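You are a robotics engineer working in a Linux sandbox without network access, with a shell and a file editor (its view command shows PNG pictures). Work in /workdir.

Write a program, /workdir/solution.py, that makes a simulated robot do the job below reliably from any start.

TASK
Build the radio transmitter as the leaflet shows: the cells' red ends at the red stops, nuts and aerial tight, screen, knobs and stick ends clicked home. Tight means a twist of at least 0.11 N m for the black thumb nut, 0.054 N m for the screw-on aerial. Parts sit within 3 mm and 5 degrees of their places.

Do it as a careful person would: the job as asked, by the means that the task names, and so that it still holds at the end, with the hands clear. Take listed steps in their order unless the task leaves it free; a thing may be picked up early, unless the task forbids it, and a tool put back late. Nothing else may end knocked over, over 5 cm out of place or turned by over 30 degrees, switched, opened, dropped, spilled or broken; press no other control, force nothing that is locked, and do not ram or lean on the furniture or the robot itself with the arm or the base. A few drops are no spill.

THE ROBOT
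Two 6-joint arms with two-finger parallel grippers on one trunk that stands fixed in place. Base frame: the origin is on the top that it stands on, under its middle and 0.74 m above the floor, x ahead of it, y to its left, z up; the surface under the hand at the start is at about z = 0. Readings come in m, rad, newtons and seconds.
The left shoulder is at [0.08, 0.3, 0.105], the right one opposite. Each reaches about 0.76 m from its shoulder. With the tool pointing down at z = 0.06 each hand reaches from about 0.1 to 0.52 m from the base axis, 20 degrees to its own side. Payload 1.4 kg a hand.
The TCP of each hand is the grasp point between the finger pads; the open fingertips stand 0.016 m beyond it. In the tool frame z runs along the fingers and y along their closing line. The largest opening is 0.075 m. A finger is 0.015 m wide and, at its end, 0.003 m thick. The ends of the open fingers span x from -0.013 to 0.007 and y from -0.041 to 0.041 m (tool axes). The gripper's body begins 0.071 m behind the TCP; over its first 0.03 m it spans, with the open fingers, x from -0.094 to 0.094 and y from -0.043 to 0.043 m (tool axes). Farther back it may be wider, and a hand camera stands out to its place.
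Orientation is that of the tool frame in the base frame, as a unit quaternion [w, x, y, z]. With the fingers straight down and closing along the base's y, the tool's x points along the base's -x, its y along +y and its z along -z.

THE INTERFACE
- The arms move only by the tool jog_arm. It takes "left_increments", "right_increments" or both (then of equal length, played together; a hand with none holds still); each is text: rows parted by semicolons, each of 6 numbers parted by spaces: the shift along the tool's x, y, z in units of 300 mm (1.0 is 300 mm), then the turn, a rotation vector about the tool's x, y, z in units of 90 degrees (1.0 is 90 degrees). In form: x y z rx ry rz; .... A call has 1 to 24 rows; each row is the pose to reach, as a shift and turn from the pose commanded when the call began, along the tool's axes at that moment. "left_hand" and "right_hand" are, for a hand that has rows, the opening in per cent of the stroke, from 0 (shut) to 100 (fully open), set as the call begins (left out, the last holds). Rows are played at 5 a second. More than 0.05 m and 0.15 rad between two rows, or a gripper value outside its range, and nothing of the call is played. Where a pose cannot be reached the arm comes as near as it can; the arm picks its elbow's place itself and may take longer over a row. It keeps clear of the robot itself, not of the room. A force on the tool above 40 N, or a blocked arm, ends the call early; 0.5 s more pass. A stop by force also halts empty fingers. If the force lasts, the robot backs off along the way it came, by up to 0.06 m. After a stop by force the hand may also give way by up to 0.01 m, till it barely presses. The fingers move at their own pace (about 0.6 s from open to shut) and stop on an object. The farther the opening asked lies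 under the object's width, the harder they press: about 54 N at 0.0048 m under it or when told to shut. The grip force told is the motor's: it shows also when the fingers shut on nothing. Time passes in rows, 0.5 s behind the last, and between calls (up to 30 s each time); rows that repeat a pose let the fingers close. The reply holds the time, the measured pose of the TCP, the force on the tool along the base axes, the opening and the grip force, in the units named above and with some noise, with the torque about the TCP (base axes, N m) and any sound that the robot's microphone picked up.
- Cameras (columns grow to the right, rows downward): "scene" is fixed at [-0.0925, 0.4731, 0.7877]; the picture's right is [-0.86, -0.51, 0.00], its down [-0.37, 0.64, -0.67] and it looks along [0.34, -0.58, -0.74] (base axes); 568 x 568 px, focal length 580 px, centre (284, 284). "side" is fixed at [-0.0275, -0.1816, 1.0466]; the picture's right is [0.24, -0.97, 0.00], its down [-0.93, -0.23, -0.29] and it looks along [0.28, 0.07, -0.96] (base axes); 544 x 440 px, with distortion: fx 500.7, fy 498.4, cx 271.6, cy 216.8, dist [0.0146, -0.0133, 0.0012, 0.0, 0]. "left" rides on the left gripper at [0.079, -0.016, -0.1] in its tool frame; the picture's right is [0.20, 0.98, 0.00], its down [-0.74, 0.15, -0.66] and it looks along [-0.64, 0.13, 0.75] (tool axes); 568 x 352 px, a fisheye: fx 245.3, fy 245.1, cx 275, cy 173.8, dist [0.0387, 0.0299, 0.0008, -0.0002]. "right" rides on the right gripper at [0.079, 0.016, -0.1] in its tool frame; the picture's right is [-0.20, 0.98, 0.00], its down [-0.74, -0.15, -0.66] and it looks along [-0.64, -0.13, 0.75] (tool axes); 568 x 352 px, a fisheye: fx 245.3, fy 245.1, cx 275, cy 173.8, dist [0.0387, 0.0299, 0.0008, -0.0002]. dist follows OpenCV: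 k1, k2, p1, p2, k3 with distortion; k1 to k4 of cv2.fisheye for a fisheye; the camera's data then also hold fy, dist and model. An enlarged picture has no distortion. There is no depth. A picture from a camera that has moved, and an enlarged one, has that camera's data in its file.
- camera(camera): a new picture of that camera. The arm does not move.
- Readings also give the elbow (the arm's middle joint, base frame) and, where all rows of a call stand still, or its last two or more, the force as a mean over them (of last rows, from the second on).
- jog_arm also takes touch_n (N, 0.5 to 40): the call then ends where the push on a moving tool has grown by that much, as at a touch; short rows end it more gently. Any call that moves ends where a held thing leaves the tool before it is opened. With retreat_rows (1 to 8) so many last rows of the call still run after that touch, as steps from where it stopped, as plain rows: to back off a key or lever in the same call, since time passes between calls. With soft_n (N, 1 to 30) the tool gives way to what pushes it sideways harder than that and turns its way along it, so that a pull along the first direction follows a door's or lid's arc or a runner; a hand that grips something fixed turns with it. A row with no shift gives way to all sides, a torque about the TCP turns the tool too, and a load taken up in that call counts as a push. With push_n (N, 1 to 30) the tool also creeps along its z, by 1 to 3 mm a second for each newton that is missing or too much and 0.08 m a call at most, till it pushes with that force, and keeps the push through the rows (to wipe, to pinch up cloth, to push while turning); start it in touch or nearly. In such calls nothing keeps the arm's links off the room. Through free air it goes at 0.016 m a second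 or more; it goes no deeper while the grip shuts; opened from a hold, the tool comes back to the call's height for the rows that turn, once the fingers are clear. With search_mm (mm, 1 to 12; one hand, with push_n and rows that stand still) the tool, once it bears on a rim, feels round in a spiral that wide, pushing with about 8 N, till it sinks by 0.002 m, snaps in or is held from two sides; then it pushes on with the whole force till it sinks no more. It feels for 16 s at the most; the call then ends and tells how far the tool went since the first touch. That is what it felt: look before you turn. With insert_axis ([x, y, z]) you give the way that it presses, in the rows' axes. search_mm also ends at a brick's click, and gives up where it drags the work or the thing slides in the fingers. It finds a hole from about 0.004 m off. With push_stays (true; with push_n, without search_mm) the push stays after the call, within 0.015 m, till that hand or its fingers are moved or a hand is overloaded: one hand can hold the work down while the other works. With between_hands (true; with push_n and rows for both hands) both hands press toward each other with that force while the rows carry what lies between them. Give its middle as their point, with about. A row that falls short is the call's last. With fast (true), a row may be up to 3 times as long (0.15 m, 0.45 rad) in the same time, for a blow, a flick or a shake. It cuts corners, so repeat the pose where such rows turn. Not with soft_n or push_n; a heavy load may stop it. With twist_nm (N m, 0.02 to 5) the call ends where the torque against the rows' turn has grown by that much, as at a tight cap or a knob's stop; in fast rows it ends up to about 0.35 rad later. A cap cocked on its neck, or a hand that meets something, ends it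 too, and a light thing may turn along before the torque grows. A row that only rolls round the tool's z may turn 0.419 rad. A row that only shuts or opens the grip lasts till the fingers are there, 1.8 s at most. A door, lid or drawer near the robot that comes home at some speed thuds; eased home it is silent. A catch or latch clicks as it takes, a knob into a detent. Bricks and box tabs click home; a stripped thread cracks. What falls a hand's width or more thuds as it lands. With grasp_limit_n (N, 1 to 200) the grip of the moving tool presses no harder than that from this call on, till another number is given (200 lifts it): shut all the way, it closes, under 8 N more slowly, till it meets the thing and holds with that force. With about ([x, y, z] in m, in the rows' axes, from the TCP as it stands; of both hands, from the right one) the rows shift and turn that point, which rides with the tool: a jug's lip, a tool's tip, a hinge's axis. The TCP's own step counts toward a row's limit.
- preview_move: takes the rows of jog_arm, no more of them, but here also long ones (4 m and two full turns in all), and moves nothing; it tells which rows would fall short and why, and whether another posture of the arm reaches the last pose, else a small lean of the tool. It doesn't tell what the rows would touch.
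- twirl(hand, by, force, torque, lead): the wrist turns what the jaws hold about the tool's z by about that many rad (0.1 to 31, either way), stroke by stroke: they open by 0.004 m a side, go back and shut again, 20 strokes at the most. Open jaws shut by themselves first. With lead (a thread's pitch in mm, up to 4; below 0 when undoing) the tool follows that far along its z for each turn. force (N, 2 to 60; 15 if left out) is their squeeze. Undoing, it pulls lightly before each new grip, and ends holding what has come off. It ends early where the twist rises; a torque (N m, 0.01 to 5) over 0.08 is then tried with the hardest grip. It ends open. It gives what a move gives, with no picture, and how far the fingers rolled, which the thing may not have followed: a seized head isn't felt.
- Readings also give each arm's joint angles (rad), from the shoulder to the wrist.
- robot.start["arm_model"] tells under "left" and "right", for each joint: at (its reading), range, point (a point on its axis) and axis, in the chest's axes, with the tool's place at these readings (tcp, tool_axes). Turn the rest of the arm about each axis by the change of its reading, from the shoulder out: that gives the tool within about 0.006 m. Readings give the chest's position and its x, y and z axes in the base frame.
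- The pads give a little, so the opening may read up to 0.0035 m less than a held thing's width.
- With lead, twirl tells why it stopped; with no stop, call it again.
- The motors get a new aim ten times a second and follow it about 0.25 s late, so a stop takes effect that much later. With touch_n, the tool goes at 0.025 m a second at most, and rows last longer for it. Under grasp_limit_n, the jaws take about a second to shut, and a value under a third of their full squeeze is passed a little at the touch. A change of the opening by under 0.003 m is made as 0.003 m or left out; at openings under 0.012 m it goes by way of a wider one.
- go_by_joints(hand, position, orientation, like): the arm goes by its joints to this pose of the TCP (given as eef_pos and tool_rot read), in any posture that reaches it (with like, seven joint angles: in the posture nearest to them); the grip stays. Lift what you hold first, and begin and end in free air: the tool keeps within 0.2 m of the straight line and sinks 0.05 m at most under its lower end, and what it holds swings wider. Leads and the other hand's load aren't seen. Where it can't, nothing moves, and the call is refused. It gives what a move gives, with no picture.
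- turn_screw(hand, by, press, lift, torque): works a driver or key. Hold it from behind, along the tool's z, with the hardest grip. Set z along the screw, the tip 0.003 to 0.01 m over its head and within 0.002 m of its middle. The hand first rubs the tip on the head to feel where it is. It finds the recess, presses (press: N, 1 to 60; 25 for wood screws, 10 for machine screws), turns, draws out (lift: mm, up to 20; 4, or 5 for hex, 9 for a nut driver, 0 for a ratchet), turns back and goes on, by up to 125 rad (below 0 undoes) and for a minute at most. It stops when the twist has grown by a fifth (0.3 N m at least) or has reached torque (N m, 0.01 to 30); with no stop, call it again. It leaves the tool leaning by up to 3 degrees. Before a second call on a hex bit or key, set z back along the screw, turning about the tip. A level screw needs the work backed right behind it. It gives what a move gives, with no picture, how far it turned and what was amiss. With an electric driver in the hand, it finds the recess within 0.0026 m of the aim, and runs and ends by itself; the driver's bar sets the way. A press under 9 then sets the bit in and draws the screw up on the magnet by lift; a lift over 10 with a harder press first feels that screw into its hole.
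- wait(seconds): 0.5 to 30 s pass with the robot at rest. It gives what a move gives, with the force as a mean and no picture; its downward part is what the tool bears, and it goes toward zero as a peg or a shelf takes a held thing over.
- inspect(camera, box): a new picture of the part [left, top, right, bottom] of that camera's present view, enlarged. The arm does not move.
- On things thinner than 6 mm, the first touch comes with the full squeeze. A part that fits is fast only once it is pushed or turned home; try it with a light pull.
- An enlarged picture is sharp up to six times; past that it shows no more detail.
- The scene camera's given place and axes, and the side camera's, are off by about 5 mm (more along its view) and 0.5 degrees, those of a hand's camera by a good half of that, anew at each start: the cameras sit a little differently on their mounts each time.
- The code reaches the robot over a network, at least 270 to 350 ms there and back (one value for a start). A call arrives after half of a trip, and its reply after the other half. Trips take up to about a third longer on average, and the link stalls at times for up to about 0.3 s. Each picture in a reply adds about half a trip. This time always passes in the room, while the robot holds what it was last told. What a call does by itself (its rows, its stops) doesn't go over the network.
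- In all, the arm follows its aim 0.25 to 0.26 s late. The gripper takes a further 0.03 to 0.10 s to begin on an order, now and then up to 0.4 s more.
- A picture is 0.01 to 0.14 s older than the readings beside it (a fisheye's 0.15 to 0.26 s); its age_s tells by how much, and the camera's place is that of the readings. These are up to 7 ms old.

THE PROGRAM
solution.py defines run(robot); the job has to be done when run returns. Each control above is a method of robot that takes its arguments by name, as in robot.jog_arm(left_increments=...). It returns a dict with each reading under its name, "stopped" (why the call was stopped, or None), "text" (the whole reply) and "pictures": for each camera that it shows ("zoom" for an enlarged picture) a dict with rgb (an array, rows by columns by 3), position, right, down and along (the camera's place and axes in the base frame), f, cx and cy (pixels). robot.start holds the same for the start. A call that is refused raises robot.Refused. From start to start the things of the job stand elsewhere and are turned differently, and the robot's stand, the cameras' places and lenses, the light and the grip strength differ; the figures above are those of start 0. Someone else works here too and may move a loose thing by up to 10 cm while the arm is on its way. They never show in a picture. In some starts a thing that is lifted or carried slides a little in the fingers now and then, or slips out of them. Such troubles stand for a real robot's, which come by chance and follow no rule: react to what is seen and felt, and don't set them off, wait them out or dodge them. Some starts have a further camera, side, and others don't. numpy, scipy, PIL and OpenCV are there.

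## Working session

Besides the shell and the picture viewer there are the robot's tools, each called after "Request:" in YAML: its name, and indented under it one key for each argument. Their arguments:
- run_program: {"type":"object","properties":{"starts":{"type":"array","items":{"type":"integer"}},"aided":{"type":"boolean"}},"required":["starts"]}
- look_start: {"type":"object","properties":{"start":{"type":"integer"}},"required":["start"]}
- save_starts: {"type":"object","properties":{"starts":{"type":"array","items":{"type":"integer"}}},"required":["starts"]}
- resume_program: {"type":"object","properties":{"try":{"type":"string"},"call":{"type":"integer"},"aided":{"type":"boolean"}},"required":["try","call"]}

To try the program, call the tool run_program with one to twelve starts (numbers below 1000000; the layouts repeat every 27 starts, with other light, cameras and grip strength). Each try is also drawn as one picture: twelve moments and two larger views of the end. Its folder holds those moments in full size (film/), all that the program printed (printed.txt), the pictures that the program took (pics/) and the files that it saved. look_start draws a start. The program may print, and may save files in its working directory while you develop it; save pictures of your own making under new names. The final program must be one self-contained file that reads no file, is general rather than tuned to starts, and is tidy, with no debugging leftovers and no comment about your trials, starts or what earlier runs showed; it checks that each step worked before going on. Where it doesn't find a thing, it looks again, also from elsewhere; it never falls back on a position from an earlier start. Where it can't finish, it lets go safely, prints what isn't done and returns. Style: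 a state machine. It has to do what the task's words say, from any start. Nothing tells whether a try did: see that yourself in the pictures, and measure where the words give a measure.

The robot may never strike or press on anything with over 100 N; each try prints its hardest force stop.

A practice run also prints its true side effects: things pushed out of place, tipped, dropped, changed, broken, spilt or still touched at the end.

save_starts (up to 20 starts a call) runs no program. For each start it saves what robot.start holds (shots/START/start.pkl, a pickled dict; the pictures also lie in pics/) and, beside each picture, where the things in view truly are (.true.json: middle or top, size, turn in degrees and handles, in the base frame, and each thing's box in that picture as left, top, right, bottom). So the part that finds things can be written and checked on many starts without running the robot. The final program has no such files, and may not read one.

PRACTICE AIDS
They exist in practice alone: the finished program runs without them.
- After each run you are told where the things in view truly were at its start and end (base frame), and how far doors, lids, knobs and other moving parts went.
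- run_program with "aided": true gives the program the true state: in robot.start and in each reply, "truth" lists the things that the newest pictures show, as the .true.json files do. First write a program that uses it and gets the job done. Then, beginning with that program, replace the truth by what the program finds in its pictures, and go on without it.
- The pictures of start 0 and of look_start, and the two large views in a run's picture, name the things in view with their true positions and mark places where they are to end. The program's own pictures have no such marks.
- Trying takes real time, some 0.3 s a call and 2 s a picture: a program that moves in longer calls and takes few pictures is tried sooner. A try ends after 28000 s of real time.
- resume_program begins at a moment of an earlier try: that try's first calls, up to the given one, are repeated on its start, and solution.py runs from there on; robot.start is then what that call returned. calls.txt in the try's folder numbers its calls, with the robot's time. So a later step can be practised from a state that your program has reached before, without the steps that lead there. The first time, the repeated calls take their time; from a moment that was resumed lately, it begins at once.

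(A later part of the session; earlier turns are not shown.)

```bash
cd /workdir; cat src/h_plan.py src/i_look.py src/j_find.py
```

```text
# ---------------------------------------------------------------- choosing grips, places and ways

class Stance:
    """A hand at a part: the grip, the part's pose as it is held, the opening round it, and how awkward it all is."""

    def __init__(self, hand, grip, part, opening, cost):
        self.hand, self.grip, self.part, self.opening, self.cost = hand, grip, part, opening, cost
        self.tool = part @ grip.pose


class Planner:
    """Answers questions of reach and room for one state of the table."""

    def __init__(self, hands, relief):
        self.hands, self.relief = hands, relief

    @staticmethod
    def bones(frames):
        """Points along the arm from the middle of the upper arm to the wrist."""
        shoulder, elbow, wrist, neck = (frames[link, :, :3, 3] for link in (1, 2, 3, 4))
        bend = elbow + frames[2, :, :3, 0] * FOREARM[0] + frames[2, :, :3, 2] * 0.06
        return np.stack([(shoulder + elbow) / 2, elbow, bend, (2 * bend + wrist) / 3, (bend + 2 * wrist) / 3, wrist, neck], 1)

    def arm_room(self, frames, body):
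        """How clear the links are of the room, and the points of the hand's body of the arm's own upper arm."""
        shoulder, upper = frames[1, :, None, :3, 3], frames[1, :, None, :3, 2]
        along = np.clip(((body - shoulder) * upper).sum(2, keepdims=True), 0, UPPER_ARM)
        own = norm(body - shoulder - along * upper).min(1) - 0.05
        return np.minimum(self.relief.over(self.relief.wide, self.bones(frames)) - 0.045, own)

    def opening_at(self, hand, tool, width):
        """The widest of the usual openings that leaves the hand clear at that pose; None if none does."""
        frames = hand.arm.links(hand.arm.joints(tool))
        for spare in (14 * MM, 8 * MM, 4 * MM):
            opening = min(width + spare, STROKE)
            body = carry(tool, HAND_BODY.at(opening))
            ends = carry(tool, np.vstack([FINGER_ENDS.at(between) for between in (width, (width + opening) / 2, opening + MM)]))
            if (self.relief.over(self.relief.fine, ends) > 0.2 * MM and self.relief.over(self.relief.coarse, body) > 5 * MM
                    and self.arm_room(frames, body[None, ::3])[0] > 0):
                return opening
        return None

    def stances(self, kind, pose, lift, wanted=None, most_lean=52 * DEG):
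        """For each hand and grip, the best stance at a part from which it can be lifted that far."""
        found, parts = {}, kind.spins(pose)
        tools = parts[None] @ np.array([grip.pose for grip in kind.grips])[:, None]
        leans = np.arccos(np.clip(-tools[..., 2, 2], -1, 1))
        raised = tools.copy()
        raised[..., 2, 3] += lift
        for hand in self.hands:
            joints = hand.arm.joints(np.stack([tools, raised]).reshape(-1, 4, 4)).reshape((2,) + leans.shape + (6,))
            room = joint_room(joints).min(0)
            costs = 0.3 * leans + 0.06 * np.abs(joints[0, ..., 5]) + 4 * np.maximum(0.3 - room, 0)
            costs[(room < 0.06) | (leans > most_lean) | (np.abs(tools[..., 2, 1]) > 0.3)] = np.inf
            for number, grip in enumerate(kind.grips):
                if wanted is not None and (hand, grip) not in wanted:
                    continue
                best = None
                for spin in np.argsort(costs[number]):
                    cost = costs[number, spin] + grip.cost
                    if cost >= (best.cost if best else np.inf):
                        break
                    opening = self.opening_at(hand, tools[number, spin], grip.width)
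                    if opening is not None:
                        cost += 25 * max(grip.width + 14 * MM - opening, 0)
                        if best is None or cost < best.cost:
                            best = Stance(hand, grip, parts[spin], opening, cost)
                if best:
                    found[hand, grip] = best
        return found

    def free_spots(self, radius, count):
        """Well-spread points within easy reach that have that much bare table round them."""
        bare = cv2.distanceTransform((self.relief.coarse[::2, ::2] < 2 * MM).astype(np.uint8), cv2.DIST_L2, 5) * 4 * MM
        points = np.stack(np.indices(bare.shape), 2) * 4 * MM + Relief.CORNER
        reach = np.array([norm(points - hand.foot[:2]) for hand in self.hands])
        merit = (np.minimum(bare, radius + 0.05) - 0.3 * np.maximum(np.abs(reach - 0.29).min(0) - 0.05, 0)
                 - 0.2 * np.maximum(reach.max(0) - 0.38, 0))
        merit[(bare < radius) | (points[..., 0] < 0.1) | (reach.min(0) > 0.46)] = -np.inf
        spots = []
        while len(spots) < count and merit.max() > -np.inf:
            spots.append(points[np.unravel_index(merit.argmax(), merit.shape)])
            merit[norm(points - spots[-1]) < 0.06] = -np.inf
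        return spots

    def transfer(self, thing, goals, lift):
        """The stances to take and to leave a part with, on the easiest way to one of the goal stances."""
        kind = thing.kind
        here = self.stances(kind, thing.pose, lift)
        ways = {key: (stance.cost, stance) for key, stance in goals.items()}
        stops = None
        for _ in range(4):
            open_ways = [(here[key].cost + ways[key][0], number, key) for number, key in enumerate(here) if key in ways]
            if open_ways and (min(open_ways)[0] < 2 or stops is not None):
                key = min(open_ways)[2]
                return here[key], ways[key][1]
            if stops is None:
                stops = self.stops(thing, lift)
            for stop in stops:
                onward = [stance.cost + ways[key][0] for key, stance in stop.items() if key in ways]
                for key, stance in stop.items() if onward else ():
                    cost = min(onward) + stance.cost + 1
                    if cost < ways.get(key, (np.inf,))[0]:
                        ways[key] = cost, stance
        return None

    def stops(self, thing, lift):
        """The stances at places on the table where the part could be set down on its way."""
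        kind = thing.kind
        rests = [rest for rest in kind.stances if rest is kind.stances[0] or thing.pose[2, 2] < 0.7 and abs(rest[2, 2]) < 0.7]
        stops = []
        for spot in self.free_spots(norm((kind.shape.high - kind.shape.low)) / 2 + 8 * MM, 7):
            for rest in rests:
                period = 1 if abs(rest[2, 2]) < 0.7 else kind.turns or 8
                for yaw in np.arange(0, 360 / period, 45) * DEG:
                    stops.append(self.stances(kind, frame(rot_z(yaw), [*spot, 0]) @ rest, lift))
        return stops

    def clear(self, hand, path, opening, margin):
        """Tells for rows of joint angles whether the arm and its load keep clear there."""
        frames = hand.arm.links(path)
        points = [HAND_BODY.at(opening)[::2], HAND_ROUGH.at(opening)]
        if hand.load:
            points.append(carry(hand.in_hand, hand.load.shape.points[::12]))
        points = np.einsum("nij,pj->npi", frames[6, :, :3, :3], np.vstack(points)) + frames[6, :, None, :3, 3]
        other = hand.body.other(hand)
        theirs = np.vstack([self.bones(other.arm.links(other.joints))[0], carry(other.pose, HAND_BODY.at(other.opening)[::16]),
                            carry(other.pose, HAND_ROUGH.at(other.opening)[::16])])
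        ours = np.concatenate([points[:, ::8], self.bones(frames)], 1)
        apart = norm(ours[:, :, None] - theirs).min((1, 2)) > 0.06
        return ((self.relief.over(self.relief.coarse, points) > margin) & (self.arm_room(frames, points[:, ::3]) > 0)
                & apart & (joint_room(path) > 0.02))

    def raised(self, hand, pose, opening, margin):
        """The joint angles on the way straight up from a pose till the hand is clear, or can go no higher."""
        path = hand.arm.joints(np.array([shifted(pose, height * UP) for height in np.arange(0, 0.13, 0.01)]))
        reachable = np.logical_and.accumulate(joint_room(path) > 0.03)
        path = path[:max(reachable.sum(), 1)]
        clear = self.clear(hand, path, opening, margin)
        return list(path[:clear.argmax() + 1] if clear.any() else path)

    def route(self, hand, pose, opening, margin=0.02):
        """Waypoints from where the hand is to a pose: up, across by the joints, and down."""
        for margin in (margin, margin / 2, 4 * MM):
            up, down = self.raised(hand, hand.pose, opening, margin), self.raised(hand, pose, opening, margin)[::-1]
            start, end = up[-1], down[0]
            for via in self.detours(start, end):
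                corners = [start] + via + [end]
                path = np.vstack([np.linspace(a, b, int(np.abs(b - a).sum() / 0.06) + 2) for a, b in zip(corners, corners[1:])])
                if self.clear(hand, path[::5], opening, margin * 0.9).all() and self.clear(hand, path, opening, margin * 0.9).all():
                    return up[2:-1:2] + up[1:][-1:] + via + down[:-1:2] + down[-1:]
        return None

    @staticmethod
    def detours(start, end):
        yield []
        for lift in (0.15, 0.3, 0.5):
            yield [(start + end) / 2 - [0, lift, 0, 0, 0, 0]]
            yield [joints - [0, lift, 0, 0, 0, 0] for joints in (start, end)]
        for folded in ([0.1, 1.5, 1.2, 0], [-0.1, 1.7, 1.3, 0], [0.3, 1.1, 1.3, 0], [-0.4, 2.0, 1.0, 0]):
            for roll in ((start[5], end[5]), (start[5], start[5]), (end[5], end[5]), (0, 0)):
                yield [np.r_[joints[0], folded, turn] for joints, turn in zip((start, end), roll)]
        chance = np.random.default_rng(0)
        for _ in range(40):
            yield [(start + end) / 2 + chance.normal(0, [0.3, 0.3, 0.3, 0.3, 0.4, 0.7]) - [0, 0.25, 0, 0, 0, 0]]


# ---------------------------------------------------------------- measuring things with the hands' cameras

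FINGER_RIMS = Shape([finger_outline(-1), finger_outline(1), block(-44, 0, -82, -68, 76, 90, "dark", lines=False)], 0.4)
FIRM = 0.42


def spread_of(shifts, turns, axes=None):
    """The covariance of a pose from spreads in mm and degrees along the axes of a pose."""
    turn = np.eye(6) if axes is None else both_axes(axes)
    return turn @ np.diag(np.r_[np.array(shifts) * MM, np.array(turns) * DEG] ** 2) @ turn.T


def about(covariance, lever):
    """The covariance of a pose, taken at a point that lies a lever from its origin."""
    move = np.eye(6)
    move[:3, 3:] = np.cross(lever, np.eye(3))
    return move @ covariance @ move.T


def resting_spread(kind, pose, shift, swing):
    """The covariance of a thing that rests on the table, or on the tray if it is a cell."""
    height, tilt = (3, 8) if kind is CELL else (0.3, 0.15) if abs(pose[2, 2]) > 0.9 else (0.7, 2.5)
    return spread_of([shift / MM, shift / MM, height], [tilt, tilt, swing / DEG])


def trim_camera(hand):
    """Finds where the camera sits on the hand from the open fingers, and tells whether they showed well."""
    picture = hand.picture(carry(hand.pose, FINGER_RIMS.points[FINGER_RIMS.points[:, 2] > -0.012] * [1, 1.3, 1]))
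    picture.pose = hand.arm.mount
    start, _ = slide(picture, FINGER_RIMS, np.eye(4), 40)
    fit = Fit(picture, FINGER_RIMS, start, spread_of([3, 3, 3], [0.3, 0.3, 0.4]), reaches=(8, 6, 4, 2, 2))
    if fit.score > 0.7:
        hand.arm.mount = inverse(fit.pose) @ hand.arm.mount
    return fit.score > 0.7


def match(picture, shape, pose, covariance, screens, yaws=(0,)):
    """The best fit of a shape that is expected at about the pose."""
    eye, middle = picture.pose[:3, 3], carry(pose, shape.middle)
    scale = picture.focal[0] / norm(middle - eye)
    reach = 3 * scale * np.linalg.eigvalsh(covariance[:3, :3])[-1] ** 0.5
    starts = []
    for yaw in yaws:
        start = frame(rot_z(yaw), middle) @ shifted(pose, -middle)
        start, worth = slide(picture, shape, start, int(np.clip(reach, 6, 110)), screens)
        moved = carry(start, shape.middle)
        if covariance[2, 2] < 0.3 * covariance[0, 0] and moved[2] < eye[2] - 0.3 * norm(moved - eye):
            start = shifted(start, (moved - eye) * (middle[2] - moved[2]) / (moved[2] - eye[2]))
        starts.append((worth, start))
    starts = [start for _, start in sorted(starts, key=lambda pair: -pair[0])[:2]]
    fits = [Fit(picture, shape, start, covariance, screens, (12, 8, 5, 3, 2) if reach > 30 else (6, 4, 2)) for start in starts]
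    if reach < 30:
        fits.append(Fit(picture, shape, pose, covariance, screens, (8, 5, 3, 2)))
    return max(fits, key=lambda fit: fit.score)


class Sight:
    """Measures the things on the table and in the hands, and keeps the arms calibrated by what it sees."""

    def __init__(self, body, things):
        self.body, self.things = body, things
        self.calibration = Calibration([hand.arm for hand in body.hands])

    def screens(self, picture, thing):
        """What may hide a part of the thing."""
        others = [other for other in self.things if other is not thing and norm(other.middle - thing.middle) < 0.2]
        hand = picture.hand
        held = [(hand.load.shape.solids, picture.tool @ hand.in_hand)] if hand.load else []
        return picture.fingers + held + [(other.shape.solids, other.pose) for other in others]

    def locate(self, picture, thing, learn=True):
        """Moves the thing to where the picture shows it, and tells whether it does."""
        swing = min(thing.doubt / (0.6 * thing.kind.size), 0.35)
        upright = abs(thing.pose[2, 2]) > 0.9
        covariance = (resting_spread(thing.kind, thing.pose, thing.doubt, swing)
                      + 4 * self.calibration.doubt_at(picture.hand.arm, picture.joints, thing.pose[:3, 3]))
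        step = 5 * MM / thing.kind.size
        yaws = (0,) if upright and not thing.kind.turns else np.arange(-int(2 * swing / step), int(2 * swing / step) + 1) * step
        fit = match(picture, thing.shape, thing.pose, covariance, self.screens(picture, thing), yaws)
        if fit.score < FIRM:
            return False
        thing.pose, thing.doubt = fit.pose, 1.5 * MM
        if learn and thing.kind.turns and thing.pose[2, 2] > 0.95 and fit.score > 0.6:
            self.learn(picture, thing, fit)
        return True

    def learn(self, picture, thing, fit):
        if thing.spot is None:
            thing.spot = self.calibration.new_spot(fit.pose)
        large = thing.kind.size > 0.1
        ray = unit(fit.pose[:3, 3] - picture.pose[:3, 3])
        covariance = np.linalg.inv(fit.weight + 1e-3 * np.eye(6)) / 2 + spread_of([0.2] * 3, [0.06 if large else 0.5] * 3)
        covariance[:3, :3] += np.outer(ray, ray) * ((0.2 if large else 1) * MM) ** 2
        axes, seen = both_axes(picture.pose), inverse(picture.pose) @ fit.pose
        self.calibration.add(picture.hand.arm, picture.joints, picture.play, thing.spot, seen, axes.T @ covariance @ axes)
        self.calibration.solve(4)
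        self.renew(picture)
        thing.pose = picture.pose @ seen

    @staticmethod
    def renew(picture):
        """Gives a picture the pose that the present calibration tells."""
        arm = picture.hand.arm
        tool = arm.links(picture.joints, picture.play)[6, 0]
        picture.fingers = [(solids, tool @ inverse(picture.tool) @ place) for solids, place in picture.fingers]
        picture.tool, picture.pose = tool, tool @ arm.camera()

    def weigh_load(self, picture, slack=1.0):
        """Measures how the load sits between the fingers, and tells whether it is still there."""
        hand, tool = picture.hand, picture.tool
        expected, shape = tool @ hand.anchor, hand.load.shape
        lever = expected[:3, 3] - carry(tool, [0, 0, 12 * MM])
        snug = about(spread_of([0.8 * slack, 0.3, 0.5 * slack], [0.7, 1.5 * slack, 0.7], tool), lever)
        loose = about(spread_of([2.5, 0.3, 4], [1, 12, 1], tool), lever)
        fit = Fit(picture, shape, expected, snug, picture.fingers, (6, 4, 2, 2))
        miss = gap(fit.pose, expected)
        if fit.score < 0.6 or miss @ np.linalg.solve(snug, miss) > 16:
            pivot = tool @ frame(None, [0, 0, 12 * MM])
            tries = [match(picture, shape, pivot @ frame(rot_y(swing * DEG)) @ inverse(pivot) @ expected, loose, picture.fingers)
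                     for swing in (0, -8, 8, -20, 20)]
            best = max(tries, key=lambda other: other.score)
            if best.score > max(fit.score + 0.05, FIRM):
                fit, hand.anchor = best, inverse(tool) @ best.pose
        if fit.score < 0.8 * FIRM:
            return False
        hand.in_hand = inverse(tool) @ fit.pose
        return True

    def views(self, hand, planner, point, distance, margin):
        """Joint angles with which the hand's camera has a point at that distance, beyond the fingertips."""
        camera = hand.arm.camera()
        aim = carry(camera, np.array([0, -math.sin(0.32), math.cos(0.32)]) * distance)
        outward = heading(point - hand.foot)
        tools = []
        for roll, lean, tilt in itertools.product(np.arange(-140, 141, 20), (-55, -40, -25, -10, 5, 20, 35), (-25, 0, 25)):
            turn = rot_z(outward + roll * DEG) @ DOWN @ rot_y(lean * DEG) @ rot_x(tilt * DEG)
            tools.append(frame(turn, point - turn @ aim))
        joints = hand.arm.joints(np.array(tools))
        joints = joints[joint_room(joints) > 0.08]
        return joints[planner.clear(hand, joints, hand.opening, margin)] if len(joints) else joints

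    def gain(self, hand, joints, point):
        """How much a sighting of the point from there would tell about the arm."""
        doubt = self.calibration.doubt_at(hand.arm, joints, point)
        return np.linalg.slogdet(np.eye(6) + np.linalg.solve(spread_of([0.4] * 3, [0.12] * 3), doubt))[1]


# ---------------------------------------------------------------- finding things by their colours and edges

TONES = ("robot", "table", "red", "orange", "yellow", "green", "blue", "dark", "grey", "light")
PASSES_FOR = {
    "table": {"table": 1, "dark": 0.3, "grey": 0.4, "blue": 0.3},
    "red": {"red": 1, "orange": 0.3, "light": 0.3, "dark": 0.2},
    "orange": {"orange": 1, "red": 0.6, "yellow": 0.6},
    "yellow": {"yellow": 1, "orange": 0.6},
    "gold": {"yellow": 1, "orange": 1, "dark": 0.4, "grey": 0.4, "light": 0.5},
    "green": {"green": 1, "dark": 0.3, "light": 0.2, "grey": 0.2},
    "blue": {"blue": 1, "table": 0.6, "light": 0.5, "grey": 0.4},
    "dark": {"dark": 1, "grey": 0.7, "light": 0.2, "table": 0.15},
    "silver": {"light": 1, "grey": 1, "dark": 0.6, "table": 0.3},
    "white": {"light": 1, "grey": 0.7, "dark": 0.15, "table": 0.1}}
WORTH = {colour: np.array([0.5] + [tones.get(tone, 0) for tone in TONES[1:]], np.float32) for colour, tones in PASSES_FOR.items()}

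# For each kind: the colour that gives it away, the tones of that colour, and the least and most mm2 of them.
TELLTALES = {
    BACK: ("dark", ("dark", "grey", "light", "red"), 9000, 50000), FACE: ("white", ("light", "grey"), 8000, 45000),
    BOARD: ("green", ("green",), 500, 5000), RED_GIMBAL: ("red", ("red",), 150, 1800),
    BLUE_GIMBAL: ("dark", ("dark", "grey", "light", "blue"), 700, 7000), MODULE: ("orange", ("orange", "red", "yellow"), 350, 2500),
    CELL: ("green", ("green",), 250, 2600), SCREEN: ("orange", ("orange", "yellow"), 20, 500),
    TOGGLE: ("green", ("green",), 70, 1200), KNOB: ("yellow", ("yellow", "orange"), 100, 700),
    AERIAL: ("gold", ("orange", "yellow"), 25, 350), TRAY: ("white", ("light",), 700, 7000),
    NUT: ("dark", ("dark",), 130, 1600), STICK_END: ("silver", ("light", "grey"), 50, 700)}
LIKELY = 0.55


def opened(mask, radius):
    return cv2.morphologyEx(mask.astype(np.uint8), cv2.MORPH_OPEN, disc(max(radius, 1))) > 0


def robot_in(picture):
    """Where the fingers show in a picture, and where any part of the robot may."""
    fingers = np.zeros(picture.rgb.shape[:2], np.uint8)
    for solids, place in picture.fingers:
        blot(picture, fingers, solids, place, 3, 1)
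    rays = picture.rays(np.stack(np.meshgrid(*(np.arange(2, size, 4) for size in picture.size)), 2))
    towards = picture.bones - picture.pose[:3, 3]
    arms = (rays @ towards.T > np.sqrt(np.maximum(norm(towards) ** 2 - 0.055 ** 2, 0))).any(2).astype(np.uint8)
    return cv2.erode(fingers, disc(8)) > 0, (fingers | cv2.resize(arms, tuple(picture.size), interpolation=cv2.INTER_NEAREST)) > 0


def tones_of(picture):
    """The number in TONES of each pixel."""
    if hasattr(picture, "labels"):
        return picture.labels
    fingers, robot = robot_in(picture)
    rgb = cv2.GaussianBlur(picture.rgb.astype(np.float32), (0, 0), 1.0) + 2
    if fingers.sum() > 300:
        grey = rgb[fingers].mean(0) / np.float32([1.05, 1.0, 0.96])
        rgb *= np.clip(grey.mean() / grey, 0.85, 1.18) ** 0.7
    hue, saturation, value = np.moveaxis(cv2.cvtColor(rgb, cv2.COLOR_RGB2HSV), 2, 0)
    soft = cv2.GaussianBlur(picture.tones, (0, 0), 1.0)
    slope = np.sqrt(sum((cv2.Sobel(soft, cv2.CV_32F, *order, scale=1 / 8) ** 2).mean(2) for order in ((1, 0), (0, 1))))
    warmth = rgb[..., 0] / rgb[..., 2]
    bluish = (warmth < 0.8) & (hue > 180) & (hue < 230)
    smooth = np.where(warmth < 0.88, slope < 0.02, (slope < 0.012) & ((warmth < 1.06) | (value < 70))) & ~robot
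    count, patches = cv2.connectedComponents(smooth.astype(np.uint8), connectivity=4)
    blue_patches = np.bincount(patches.ravel(), bluish.ravel(), count) > 0.3 * np.bincount(patches.ravel(), minlength=count)
    table = blue_patches[patches] & smooth | bluish & (warmth < 0.74) & (value > 50)
    around = cv2.blur((value * table).astype(np.float32), (61, 61)) + 0.02 * (np.median(value[table]) if table.any() else 120)
    brightness = value * (cv2.blur(table.astype(np.float32), (61, 61)) + 0.02) / around
    labels = np.select([brightness < 0.72, brightness < 1.15], [TONES.index("dark"), TONES.index("grey")], TONES.index("light"))
    labels[table] = TONES.index("table")
    vivid = (saturation > 0.42) & (saturation * value > 24)
    for tone, low, high in (("red", 335, 361), ("red", 0, 12), ("orange", 12, 38), ("yellow", 38, 68), ("green", 68, 172)):
        labels[vivid & (hue >= low) & (hue < high)] = TONES.index(tone)
    labels[(saturation > 0.66) & (hue > 203) & (hue < 250) & (brightness > 0.8)] = TONES.index("blue")
    picture.labels = np.where(robot, 0, labels).astype(np.uint8)
    return picture.labels


def blot(picture, image, solids, place, margin, value):
    """Paints over solids in an image of the picture's size, and margin pixels round them."""
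    for solid in solids:
        corners = carry(place, solid.corners)
        if (unit(corners - picture.pose[:3, 3]) @ picture.pose[:3, 2]).min() > 0.2:
            hull = cv2.convexHull(np.rint(picture.project(corners)).astype(np.int32))
            cv2.fillConvexPoly(image, hull, value)
            cv2.polylines(image, [hull], True, value, 2 * margin + 1)


def skin_in(picture, kind, pose):
    """The pixels and colours of the skin points of a kind that face the camera, with a ring of table round them."""
    points, normals, colours = kind.skin
    eye = carry(inverse(pose), picture.pose[:3, 3])
    shown = np.flatnonzero((normals * unit(eye - points)).sum(1) > 0.2)
    shown = shown[~hidden(kind.shape.solids, points[shown], eye)]
    hull = cv2.convexHull(picture.project(carry(pose, kind.shape.corners)).astype(np.float32))[:, 0]
    angles = np.arange(24) * np.pi / 12
    outward = np.c_[np.cos(angles), np.sin(angles)]
    ring = hull[(hull @ outward.T).argmax(0)] + outward * 4 * MM * picture.focal[0] / norm(eye)
    return np.vstack([picture.project(carry(pose, points[shown])), ring]), np.r_[colours[shown], ["table"] * len(ring)]


def likeness(picture, pixels, colours, reach=0):
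    """How well the colours at the pixels agree with the expected ones, for each shift up to reach."""
    shifts = np.arange(-reach, reach + 1, max(reach // 7, 1))
    u, v = np.rint(pixels).astype(int).T
    labels = np.pad(tones_of(picture), 1)
    seen = labels[np.clip(v[:, None, None] + shifts[:, None] + 1, 0, len(labels) - 1),
                  np.clip(u[:, None, None] + shifts + 1, 0, labels.shape[1] - 1)]
    total, weights = 0, 0
    for colour in set(colours):
        own = colours == colour
        weight = own.sum() ** 0.5
        total, weights = total + weight * WORTH[colour][seen[own]].mean(0), weights + weight
    return total / weights, shifts


def patches_of(picture, kind, known):
    """The middle pixels of the patches of colour that could belong to a thing of that kind."""
    _, tones, least, most = TELLTALES[kind]
    mask = np.isin(tones_of(picture), [TONES.index(tone) for tone in tones]).astype(np.uint8)
    scale = picture.focal[0] / picture.pose[2, 3] * MM
    for thing in known:
        if thing.kind is not TRAY or kind is STICK_END:
            blot(picture, mask, thing.shape.solids, thing.pose, int(2 * scale), 0)
    mask = cv2.morphologyEx(mask, cv2.MORPH_CLOSE, disc(max(scale * min(least ** 0.5 / 8, 4), 1)))
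    mask = opened(mask, scale * min(least ** 0.5 / 6, 20)).astype(np.uint8)
    _, _, boxes, middles = cv2.connectedComponentsWithStats(mask)
    for box, middle in zip(boxes[1:], middles[1:]):
        area = box[4] * (norm(picture.on_level(middle, 0.01) - picture.pose[:3, 3]) / picture.focal[0] / MM) ** 2
        if least < area < most and on_bench(picture.on_level(middle, 0.01)):
            yield middle


def on_bench(point):
    """Whether a point is on the part of the table that the arms serve."""
    feet = norm(np.abs(point[:2]) - [0.06, 0.3])
    return point[0] > -0.03 and 0.05 < feet < 0.6 and norm(point[:2]) > 0.06


def rests_of(kind, toppled):
    """The poses over the origin in which a thing of that kind may be met."""
    for rest in kind.stances if toppled or kind in (STICK_END, AERIAL) else kind.stances[:1]:
        period = (kind.turns or 360) if abs(rest[2, 2]) > 0.7 else 1
        for yaw in np.arange(0, 360 / period, np.clip(0.9 / kind.size, 5, 20)):
            yield frame(rot_z(yaw * DEG), (2 * MM if kind is CELL else 0) * UP) @ rest


def recognise(picture, kind, pixel, known, sway, toppled=False):
    """The best (merit, pose) of a thing of that kind whose telltale colour is at the pixel."""
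    place, guesses = picture.on_level(pixel, 0.01) * [1, 1, 0], []
    reach = int((4 * MM + 0.1 * kind.size) * picture.focal[0] / norm(place - picture.pose[:3, 3]))
    for rest in rests_of(kind, toppled):
        pose = shifted(rest, place)
        pixels, colours = skin_in(picture, kind, pose)
        telltale = pixels[colours == TELLTALES[kind][0]]
        if len(telltale):
            move = pixel - telltale.mean(0)
            worth, shifts = likeness(picture, pixels + move, colours, reach)
            move = move + shifts[list(np.unravel_index(worth.argmax(), worth.shape))][::-1]
            middle = carry(pose, kind.shape.middle)
            guesses.append((worth.max(), shifted(pose, picture.on_level(picture.project(middle) + move, middle[2]) - middle)))
    guesses.sort(key=lambda guess: -guess[0])
    screens = picture.fingers + [(thing.shape.solids, thing.pose) for thing in known if norm(thing.middle - place) < 0.12]
    best = 0.0, None
    for worth, pose in guesses[:8 if kind.size > 0.2 else 4]:
        if worth > max(0.55, guesses[0][0] - 0.12):
            fit = match(picture, kind.shape, pose, resting_spread(kind, pose, 4 * MM, 6 * DEG) + sway, screens)
            best = max(best, (merit(picture, kind, fit), fit.pose), key=lambda pair: pair[0])
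    return best


def merit(picture, kind, fit):
    """How sure it is, from 0 to 1, that a fit has met a thing of that kind."""
    return float(fit.score + 2 * likeness(picture, *skin_in(picture, kind, fit.pose))[0].max()) / 3


def find(pictures, kind, known, sway_of, toppled=False):
    """The things of a kind that the pictures show besides the known ones, each with its merit, the surest first."""
    guesses = []
    for picture in pictures:
        for pixel in patches_of(picture, kind, known):
            place = picture.on_level(pixel, 0.01)
            if not any(worth > 0.78 and norm(carry(pose, kind.shape.middle) - place) < 0.45 * kind.size for worth, pose in guesses):
                guesses.append(recognise(picture, kind, pixel, known, sway_of(picture, place), toppled))
    found = []
    for worth, pose in sorted(guesses, key=lambda guess: -guess[0]):
        if worth > LIKELY:
            thing = Thing(kind, pose, 4 * MM)
            if not any(overlap(thing, other) for other in known + [other for _, other in found]):
                found.append((worth, thing))
    return found


def overlap(thing, other):
    """Whether two things are so near that they can't both be there."""
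    if TRAY in (thing.kind, other.kind) and thing.kind is not other.kind:
        return False
    if thing.kind is other.kind and norm(thing.middle - other.middle) < 0.012:
        return True
    return depth_in(other.shape.solids, carry(inverse(other.pose) @ thing.pose, thing.kind.skin[0])) > 3 * MM
```

```bash
cd /workdir; cat src/m_job.py src/z_dev.py src/zz_aid.py tools/build.sh tools/fake.py
```

```text
# ---------------------------------------------------------------- the job

class Unfinished(Exception):
    """The job can't go on."""


class Job:
    """The state machine: each state does its work, checks it, and returns the next state."""

    def __init__(self, robot):
        self.body = Body(robot)
        self.things = []
        self.sight = Sight(self.body, self.things)
        self.post, self.plates = fixtures([hand.foot for hand in self.body.hands])
        self.room = self.cautious_room(70 * MM)
        self.back, self.seated, self.steps = None, [], list(STEPS)
        self.thing, self.taking, self.leaving, self.final = None, None, None, False
        self.tries = 0

    def run(self):
        state = self.wake
        while state:
            state = state()

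    # ------------------------------------------------------------ moving about

    def cautious_room(self, blanket):
        x, y = np.indices(Relief.CELLS, np.float32) * MM + Relief.CORNER[:, None, None].astype(np.float32)
        wall = min(-0.42, self.body.hands[1].pose[1, 3] - 0.1)
        return np.maximum(np.where(y < wall, Relief.TALL, np.clip(3 * (x - 0.49), blanket, 0.3)), self.post).astype(np.float32)

    def planner(self, without=None):
        return Planner(self.body.hands, Relief(self.room, self.plates, [thing for thing in self.things if thing is not without]))

    def go(self, hand, pose, opening=None, planner=None):
        """Brings the hand to a pose by a clear way, and tells whether it got there."""
        planner = planner or self.planner()
        width = hand.opening if opening is None else max(opening, hand.opening)
        way = planner.route(hand, pose, width)
        if way is None and self.park(self.body.other(hand)):
            way = planner.route(hand, pose, width)
        return way is not None and not hand.travel(way, opening)

    def park(self, hand):
        """Folds the arm away over its own side, and tells whether it had to move."""
        folded = np.array([0.1 * hand.side, -0.1, 1.6, 1.4, 0, np.clip(hand.joints[5], -0.5, 0.5)])
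        if np.abs(hand.joints - folded)[:5].max() < 0.1:
            return False
        way = self.planner().route(hand, hand.arm.links(folded)[6, 0], hand.opening)
        return way is not None and not hand.travel(way)

    def visit(self, hand, views, costs, planner):
        for number in np.argsort(costs)[:6]:
            if self.go(hand, hand.arm.links(views[number])[6, 0], planner=planner):
                return True
        return False

    def look_at(self, hand, thing):
        """Looks at a thing from where the hand is."""
        spread = 3 * thing.doubt + 6 * MM + 2 * self.sight.calibration.doubt_at(hand.arm, hand.joints, thing.middle)[:3, :3].trace() ** 0.5
        corners = carry(thing.pose, thing.shape.corners)
        return self.sight.locate(hand.picture(corners + unit(corners - thing.middle) * spread), thing)

    def view(self, hand, thing):
        """Looks at a thing from a good viewpoint."""
        planner = self.planner()
        views = self.sight.views(hand, planner, thing.middle, 0.17 + 0.4 * thing.kind.size, 0.02)
        if not len(views):
            return False
        eyes = (hand.arm.links(views)[6] @ hand.arm.camera())[:, :3, 3]
        costs = 0.2 * np.abs(views - hand.joints).sum(1) + 3 * np.abs(unit(eyes - thing.middle)[:, 2] - 0.93)
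        return self.visit(hand, views, costs, planner) and self.look_at(hand, thing)

    # ------------------------------------------------------------ getting to know the arms and the table

    def wake(self):
        for hand in self.body.hands:
            trim_camera(hand)
        return self.calibrate

    def calibrate(self):
        marks = [thing for thing in self.things if thing.kind in (BACK, FACE)]
        for hand in self.body.hands:
            self.park(self.body.other(hand))
            planner, seen = self.planner(), 0
            for attempt in range(14):
                options = [(mark, joints) for mark in marks for distance in ((0.24, 0.32) if seen > 1 else (0.32, 0.4))
                           for joints in self.sight.views(hand, planner, mark.middle, distance, 0.015 if seen > 1 else 0.04)[attempt % 3::3]]
                if seen == 8 or not options:
                    break
                costs = [0.25 * np.abs(joints - hand.joints).sum() - self.sight.gain(hand, joints, mark.middle) for mark, joints in options]
                for number in np.argsort(costs)[:6]:
                    mark, joints = options[number]
                    if self.go(hand, hand.arm.links(joints)[6, 0], planner=planner):
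                        seen += self.look_at(hand, mark)
                        for other in marks:
                            if other.spot is not None:
                                x, y, yaw = self.sight.calibration.spots[other.spot]
                                other.pose = frame(rot_z(yaw), [x, y, 0])
                        break
        return self.survey

    def survey(self):
        return self.stage

    # ------------------------------------------------------------ the steps of the leaflet

    def stage(self):
        return self.choose

    def seat_of(self, step):
        return self.back.pose @ step.seat

    def choose(self):
        """Picks the next step's part, and how to bring it to its seat."""
        if not self.steps:
            return self.withdraw
        step = self.steps[0]
        self.tries += 1
        if self.tries > 12:
            raise Unfinished("the " + step.kind.name + " would not go in")
        loose = [thing for thing in self.things if thing.kind is step.kind]
        self.thing = min(loose, key=lambda thing: (thing is not self.thing, norm(thing.middle - self.seat_of(step)[:3, 3])))
        if self.thing.doubt > 6 * MM:
            hand = min(self.body.hands, key=lambda hand: norm(hand.foot - self.thing.middle))
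            if not self.view(hand, self.thing):
                return self.choose
        planner = self.planner(self.thing)
        goals = planner.stances(step.kind, self.seat_of(step), step.rise + 0.03, most_lean=DEG if step.finish else 25 * DEG)
        way = planner.transfer(self.thing, goals, 0.045)
        if way is None:
            raise Unfinished("no way to bring the " + step.kind.name + " to its place")
        self.taking, self.leaving = way
        self.final = self.leaving in goals.values()
        return self.grasp

    def grasp(self):
        hand, thing, stance = self.taking.hand, self.thing, self.taking
        spin = inverse(thing.pose) @ stance.part
        self.park(self.body.other(hand))
        for _ in range(3):
            tool = thing.pose @ spin @ stance.grip.pose
            top = carry(thing.pose, thing.shape.corners)[:, 2].max()
            lowest = carry(tool, FINGER_ENDS.at(stance.opening))[:, 2].min()
            lift = min(top - lowest, 0.025) + 0.012
            before = thing.pose
            if not self.go(hand, shifted(tool, lift * UP), stance.opening):
                return self.choose
            if not self.look_at(hand, thing):
                thing.doubt = 0.02
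                return self.choose
            if norm(gap(thing.pose, before)[:3]) < 6 * MM:
                break
        part = thing.pose @ spin
        tool = part @ stance.grip.pose
        hand.glide(shifted(tool, lift * UP), rest=0)
        hand.glide(shifted(tool, 1.5 * MM * UP), stride=0.006, touch_n=15)
        hand.settle(tool)
        held = inverse(hand.pose) @ part
        hand.follow([hand.joints] * 5, 0)
        if abs(hand.opening - stance.grip.width + 1.5 * MM) > 3.5 * MM:
            hand.set_opening(stance.opening)
            hand.glide(shifted(hand.pose, lift * UP))
            return self.choose
        hand.anchor = hand.in_hand = self.squared(held, stance.grip)
        hand.load = thing
        self.things.remove(thing)
        hand.glide(shifted(hand.pose, 0.025 * UP), stride=0.01)
        if not self.sight.weigh_load(hand.picture(self.framing(hand))):
            raise Unfinished("lost")
        return self.align if self.final else self.set_down

    @staticmethod
    def squared(held, grip):
        """How a part sits in the hand once the pads have centred and squared it."""
        nominal = inverse(grip.pose)
        pivot = np.array([0, 0, 12 * MM])
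        miss = gap(shifted(held, -pivot) @ inverse(shifted(nominal, -pivot)), np.eye(4)) * [1, 0, 1, 0, 1, 0]
        return frame(None, pivot) @ nudged(np.eye(4), miss) @ shifted(nominal, -pivot)

    @staticmethod
    def framing(hand, *others):
        pose = hand.pose @ hand.in_hand
        corners = carry(pose, hand.load.shape.corners)
        return np.vstack([corners + unit(corners - carry(pose, hand.load.shape.middle)) * 0.012, *others])

    def set_down(self):
        """Stands the load on the table."""
        hand, thing, stance = self.leaving.hand, self.thing, self.leaving
        if not self.go(hand, shifted(stance.part, 0.02 * UP) @ inverse(hand.in_hand)):
            raise Unfinished("no way")
        if not self.sight.weigh_load(hand.picture(self.framing(hand))):
            raise Unfinished("lost")
        tool = stance.part @ inverse(hand.in_hand)
        hand.glide(shifted(tool, 3 * MM * UP), stride=0.008)
        hand.glide(shifted(tool, -0.5 * MM * UP), stride=0.002, touch_n=8)
        self.release(hand, stance.opening)
        self.things.append(thing)
        self.look_at(hand, thing)
        return self.choose

    def release(self, hand, opening):
        hand.load.put(hand.pose @ hand.in_hand, 3 * MM)
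        hand.load = None
        hand.follow([hand.joints] * 2, opening)
        hand.glide(shifted(hand.pose, 0.03 * UP), stride=0.008)

    def align(self):
        """Holds the load just over its guide."""
        hand, step, stance = self.leaving.hand, self.steps[0], self.leaving
        spin = inverse(self.seat_of(step)) @ stance.part

        def tool_at(height):
            return shifted(self.seat_of(step), height * self.back.pose[:3, 2]) @ spin @ inverse(hand.in_hand)

        planner = self.planner()
        hover = planner.raised(hand, tool_at(step.rise + 6 * MM), hand.opening, 6 * MM)[-1]
        if not self.go(hand, hand.arm.links(hover)[6, 0], planner=planner):
            raise Unfinished("no way")
        self.back.doubt, self.back.spot = 3 * MM, None
        for attempt in range(5):
            around = carry(self.seat_of(step), circle(0, 0, 0, 70, 8)) + [0, 0, step.rise]
            picture = hand.picture(self.framing(hand, around))
            if not self.sight.weigh_load(picture) or not self.sight.locate(picture, self.back):
                raise Unfinished("can't see")
            target = tool_at(step.rise + 2 * MM)
            miss = gap(target @ hand.in_hand, hand.pose @ hand.in_hand)
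            note("miss", miss * SC)
            if norm(miss[:2]) < 0.4 * MM and abs(miss[2]) < 1.5 * MM:
                break
            if attempt == 0:
                hand.glide(shifted(target, -miss[2] * UP), rest=0)
                hand.glide(target, stride=0.006, touch_n=15)
            hand.settle(target, 0.25 * MM)
        self.home = tool_at(0)
        return self.insert

    def insert(self):
        hand, step = self.leaving.hand, self.steps[0]
        hand.glide(shifted(self.home, -1 * MM * UP), stride=0.003, touch_n=10)
        note("left", gap(self.home, hand.pose) * SC)
        self.sight.weigh_load(hand.picture(self.framing(hand)), 2)
        return self.fasten

    def fasten(self):
        hand, step = self.leaving.hand, self.steps[0]
        if step.finish == "click":
            hand.follow([hand.joints] * 10, push_n=25)
            note("left", gap(self.home, hand.pose) * SC)
            self.sight.weigh_load(hand.picture(self.framing(hand)), 2)
        if step.finish == "screw":
            for _ in range(4):
                reply = self.body.call("twirl", hand=hand.name, by=15, lead=1.0, torque=0.15 if step.kind is NUT else 0.075)
                note("left", gap(self.home, hand.pose) * SC)
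                if reply["stopped"]:
                    break
        self.release(hand, self.leaving.opening)
        return self.check

    def check(self):
        hand, step, thing = self.leaving.hand, self.steps[0], self.thing
        picture = hand.picture(carry(self.seat_of(step), circle(0, 0, 0, 110, 8)))
        self.back.doubt, self.back.spot = 3 * MM, None
        self.things.append(thing)
        self.sight.locate(picture, self.back)
        self.things.remove(thing)
        seat = min(step.kind.spins(self.seat_of(step)), key=lambda pose: norm(gap(pose, thing.pose)[3:]))
        fit = match(picture, thing.shape, seat, spread_of([0.5, 0.5, 4], [3, 3, 1]), self.sight.screens(picture, thing))
        note("check", step.kind.name, fit.score, gap(fit.pose, seat) * SC)
        self.back.shape = Shape(self.back.shape.pieces + [piece.moved(step.seat) for piece in step.kind.shape.pieces], 1.2)
        self.steps.pop(0)
        self.tries = 0
        return self.choose

    def withdraw(self):
        for hand in self.body.hands:
            self.park(hand)


def run(robot):
    try:
        Job(robot).run()
    except Unfinished as reason:
        print("Not done:", reason)


# ================================================================ development only
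import os, pickle, time, traceback
SC = np.array([1e3, 1e3, 1e3, 57.3, 57.3, 57.3])
np.set_printoptions(precision=2, suppress=True, linewidth=200)
DEV = dict(n=0, t0=time.time(), log=open('log.txt', 'w'), job=None, calls=0, pics=[])
def note(*a):
    j = DEV['job']
    print('%4d %6.1f' % (DEV['calls'], j.body.reply['time_s'] if j else 0), *[round(x, 3) if isinstance(x, float) else x for x in a], file=DEV['log'], flush=True)
def _wrap(owner, name):
    def deco(f):
        old = owner[name] if isinstance(owner, dict) else getattr(owner, name)
        new = lambda *a, **k: f(old, *a, **k)
        new.__name__ = name
        owner.__setitem__(name, new) if isinstance(owner, dict) else setattr(owner, name, new)
    return deco
@_wrap(Body, 'call')
def _(old, self, control, **k):
    DEV['calls'] += 1
    try: r = old(self, control, **k)
    except Exception as e:
        note('REFUSED', control, str(e)[:200]); raise
    h = k.get('hand') or ('left' if 'left_increments' in k else 'right')
    extra = {a: b for a, b in k.items() if 'increments' not in a}
    if r['stopped'] or len(extra) > (1 if h + '_hand' in extra else 0) or 'sound' in r['text'].lower() or h + '_hand' in extra:
        txt = ' | '.join(l for l in r['text'].split('\n') if not l.startswith(('left_', 'right_', 'chest', 'time_s', 'truth')))
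        note('  ', control, h, extra, 'F', r[h + '_force'], 'op', r[h + '_opening'], r[h + '_grip_force'], 'STOP' if r['stopped'] else '', txt[:420])
    return r
@_wrap(Hand, 'glide')
def _(old, self, pose, *a, **k):
    d = gap(pose, self.pose); r = old(self, pose, *a, **k); note('   glide', (d * SC)[:3], 'left', gap(pose, self.pose) * SC); return r
@_wrap(Hand, 'travel')
def _(old, self, way, *a, **k):
    r = old(self, way, *a, **k); note('   travel', self.name, len(way), 'q', self.joints, 'left', gap(self.arm.links(way[-1], self.play)[6, 0], self.pose) * SC); return r
def _flush():
    p = DEV.get('pic')
    if p is not None:
        os.makedirs('fits', exist_ok=True)
        im = (255 * (p.rgb / 255.) ** .75).astype(np.uint8); rec = []
        for (shape, fit), col in zip(p.drawn.values(), ((0, 255, 0), (255, 0, 255), (255, 255, 0), (0, 255, 255)) * 20):
            rec.append((getattr(shape, 'name', '?'), fit.pose, fit.score, fit.picture_pose))
            if hasattr(fit, 'outline'):
                keep = p.pose; p.pose = fit.picture_pose
                for u, v in np.clip(np.rint(fit.outline.drawn(fit.pose)[0]), 0, p.size - 1).astype(int): im[v, u] = col
                p.pose = keep
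        cv2.imwrite('fits/%03d.jpg' % p.number, im[..., ::-1], [1, 92])
        pickle.dump(dict(data=p.data, hand=p.hand.name, joints=p.joints, play=p.play, pose=p.pose, tool=p.tool, opening=p.opening, fits=rec, state=p.state, truth=p.truth, mount=p.hand.arm.mount, errors=p.hand.arm.errors), open('fits/%03d.pkl' % p.number, 'wb'))
    DEV['pic'] = None
@_wrap(Picture, '__init__')
def _(old, self, data):
    old(self, data); self.data = data; self.drawn = {}
@_wrap(Hand, 'picture')
def _(old, self, *a, **k):
    _flush(); DEV['calls'] += 1; DEV['n'] += 1
    p = DEV['pic'] = old(self, *a, **k); p.number = DEV['n']; p.opening = self.opening; p.state = DEV.get('state'); p.truth = DEV.get('truth'); return p
@_wrap(Fit, '__init__')
def _(old, self, picture, shape, *a, **k):
    old(self, picture, shape, *a, **k); self.picture_pose = picture.pose
    if id(shape) not in picture.drawn or picture.drawn[id(shape)][1].score < self.score: picture.drawn[id(shape)] = shape, self
for _k in list(globals().values()):
    if isinstance(_k, Kind): _k.shape.name = _k.name
@_wrap(globals(), 'trim_camera')
def _(old, hand):
    m = hand.arm.mount; r = old(hand); note('trim', hand.name, DEV['pic'].drawn[id(FINGER_RIMS)][1].score, gap(hand.arm.mount, m) * SC); return r
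@_wrap(Sight, 'locate')
def _(old, self, picture, thing, *a, **k):
    b = thing.pose; r = old(self, picture, thing, *a, **k); f = picture.drawn[id(thing.shape)][1]
    note(' pic', picture.number, 'locate', thing.kind.name, r, f.score, 'moved', gap(thing.pose, b) * SC, 'z %.1f tilt %.2f' % (thing.pose[2, 3] * 1e3, np.degrees(np.arccos(min(thing.pose[2, 2], 1))))); return r
@_wrap(Sight, 'weigh_load')
def _(old, self, picture, *a, **k):
    h = picture.hand; b = h.anchor; r = old(self, picture, *a, **k)
    note(' pic', picture.number, 'load', h.load.kind.name, r, picture.drawn[id(h.load.shape)][1].score, 'off', gap(h.in_hand, b) * SC, 'SLID' if h.anchor is not b else ''); return r
@_wrap(Planner, 'transfer')
def _(old, self, thing, goals, *a, **k):
    t = time.process_time(); r = old(self, thing, goals, *a, **k)
    note('plan', thing.kind.name, thing.middle, len(goals), '%.1fs' % (time.process_time() - t), r and [(s.hand.name, s.grip.lean, round(s.grip.width * 1e3), round(s.opening * 1e3), round(float(s.cost), 2), s.part[:3, 3]) for s in r]); return r
class _Robot:
    def __init__(s, r): s.r = r
    def __getattr__(s, n):
        f = getattr(s.r, n)
        if n not in ('camera', 'inspect'): return f
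        def g(**k):
            r = f(**k); DEV['truth'] = r.get('truth'); return r
        return g
def _run(self):
    DEV['job'] = self; state = DEV.get('first', lambda j: j.wake)(self)
    while state:
        DEV['state'] = state.__name__, self.steps[0].kind.name if self.steps else ''
        note('==', *DEV['state'], 'real %.0f cpu %.0f' % (time.time() - DEV['t0'], time.process_time()))
        if state.__name__ == 'choose': _checkpoint(self)
        if DEV.get('stop', lambda j, s: 0)(self, state.__name__): break
        state = state()
Job.run = _run
def _checkpoint(j):
    os.makedirs('ck', exist_ok=True); cal = j.sight.calibration
    pickle.dump(dict(reading=[h.reading for h in j.body.hands], arms=[(h.arm.mount, h.arm.errors, h.play, h.lens.data) for h in j.body.hands], sightings=[cal.sightings[a] for a in cal.arms], spots=cal.spots, doubt=cal.doubt,
        things=[(t.kind.name, t.pose, t.doubt, t.spot) for t in j.things], steps=[STEPS.index(s) for s in j.steps], extra=DEV.get('extra', lambda j: None)(j)), open('ck/%04d.pkl' % DEV['calls'], 'wb'))
_final = run
def run(robot):
    try: _final(_Robot(robot))
    except Exception:
        note(traceback.format_exc()); print(traceback.format_exc()[-600:])
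    _flush(); note('end real %.0f cpu %.0f' % (time.time() - DEV['t0'], time.process_time()))
KINDS = {k.name: k for k in list(globals().values()) if isinstance(k, Kind)}
def _first(j):
    for t in j.body.robot.start['truth']:
        n = t['name']; k = [v for w, v in (('back', BACK), ('face', FACE), ('board', BOARD), ('screen', SCREEN), ('cell', CELL), ('toggle', TOGGLE), ('module', MODULE), ('red', RED_GIMBAL), ('blue', BLUE_GIMBAL), ('nut', NUT), ('knob', KNOB), ('stick end', STICK_END)) if w in n][0]
        if k is CELL: pose = frame(rot_z(t['yaw'] * DEG) @ rot_y(np.pi / 2), t['centre'])
        elif k is STICK_END: pose = frame(rot_z(t['yaw'] * DEG), t['centre'][:2] + [0]) @ k.stances[1]
        else: pose = frame(rot_z(t['yaw'] * DEG), t['centre'][:2] + [0])
        j.things.append(Thing(k, pose, .008))
        if k is BACK: j.back = j.things[-1]
    return j.wake
DEV['first'] = _first
def _survey(self):
    self.room = self.cautious_room(0)
    for t in self.things: t.doubt = min(t.doubt, .005)
    return self.stage
_survey.__name__ = 'survey'; Job.survey = _survey
DEV['stop'] = lambda j, s: s == 'choose' and len(j.steps) <= len(STEPS) - 2
#!/bin/bash
# build.sh [extra files]: final = src/[a-y]_*.py only
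cd /workdir; cat src/[a-y]_*.py "$@" > solution.py; python -m py_compile solution.py && wc -l solution.py
"""a kinematic stand-in for the robot: no physics, blank pictures; vision is patched to agree"""
import sys,os,pickle,numpy as np
sys.path.insert(0,'/workdir');sys.path.insert(0,'/workdir/tools');os.makedirs('/tmp/fake',exist_ok=True);os.chdir('/tmp/fake')
import solution as S
from layouts import truth
class Fake:
    class Refused(Exception): pass
    def __init__(s,n):
        s.start=pickle.load(open(f'/workdir/shots/{n}/start.pkl','rb'));s.start['truth']=truth(n);s.r=dict(s.start);s.r['text']='';s.r['stopped']=None
    def jog_arm(s,**k):
        r=s.r=dict(s.r)
        for h in('left','right'):
            if h+'_increments' not in k: continue
            q=r[h+'_tool_rot'];A=S.frame(S.Rotation.from_quat(list(q[1:])+[q[0]]).as_matrix(),r[h+'_eef_pos']);P=A
            rows=k[h+'_increments'].split(';');assert len(rows)<=24
            for row in rows:
                v=np.array(row.split(),float);N=A@S.frame(S.rot(v[3:]*np.pi/2),v[:3]*.3);d=S.gap(N,P);P=N
                if S.norm(d[:3])>.05 or S.norm(d[3:])>.15: raise s.Refused(str(d))
            q=S.Rotation.from_matrix(P[:3,:3]).as_quat();r[h+'_tool_rot']=[q[3],*q[:3]];r[h+'_eef_pos']=list(P[:3,3]);r['time_s']+=.2*len(rows)+.8
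            if h+'_hand' in k: r[h+'_opening']=k[h+'_hand']*.00075 or S.DEV['job'].taking.grip.width-.001
        return r
    def twirl(s,**k): s.r=dict(s.r,stopped=None);return s.r
    def camera(s,camera): return s.start
    def inspect(s,camera,box):
        assert 0<=box[0]<box[2]<=568 and 0<=box[1]<box[3]<=352,box
        return {'pictures':{'zoom':s.start['pictures'][camera]}}
def init(self,picture,shape,pose,*a,**k):
    self.picture,self.pose,self.score,self.count,self.weight,self.picture_pose=picture,pose,.8,100,np.diag([1e7]*3+[1e5]*3),picture.pose;picture.drawn[id(shape)]=shape,self
S.Fit.__init__=init;S.slide=lambda picture,shape,pose,*a:(pose,1);S._flush=lambda:0
if __name__=='__main__':
    S.run(Fake(int(sys.argv[1])))
```

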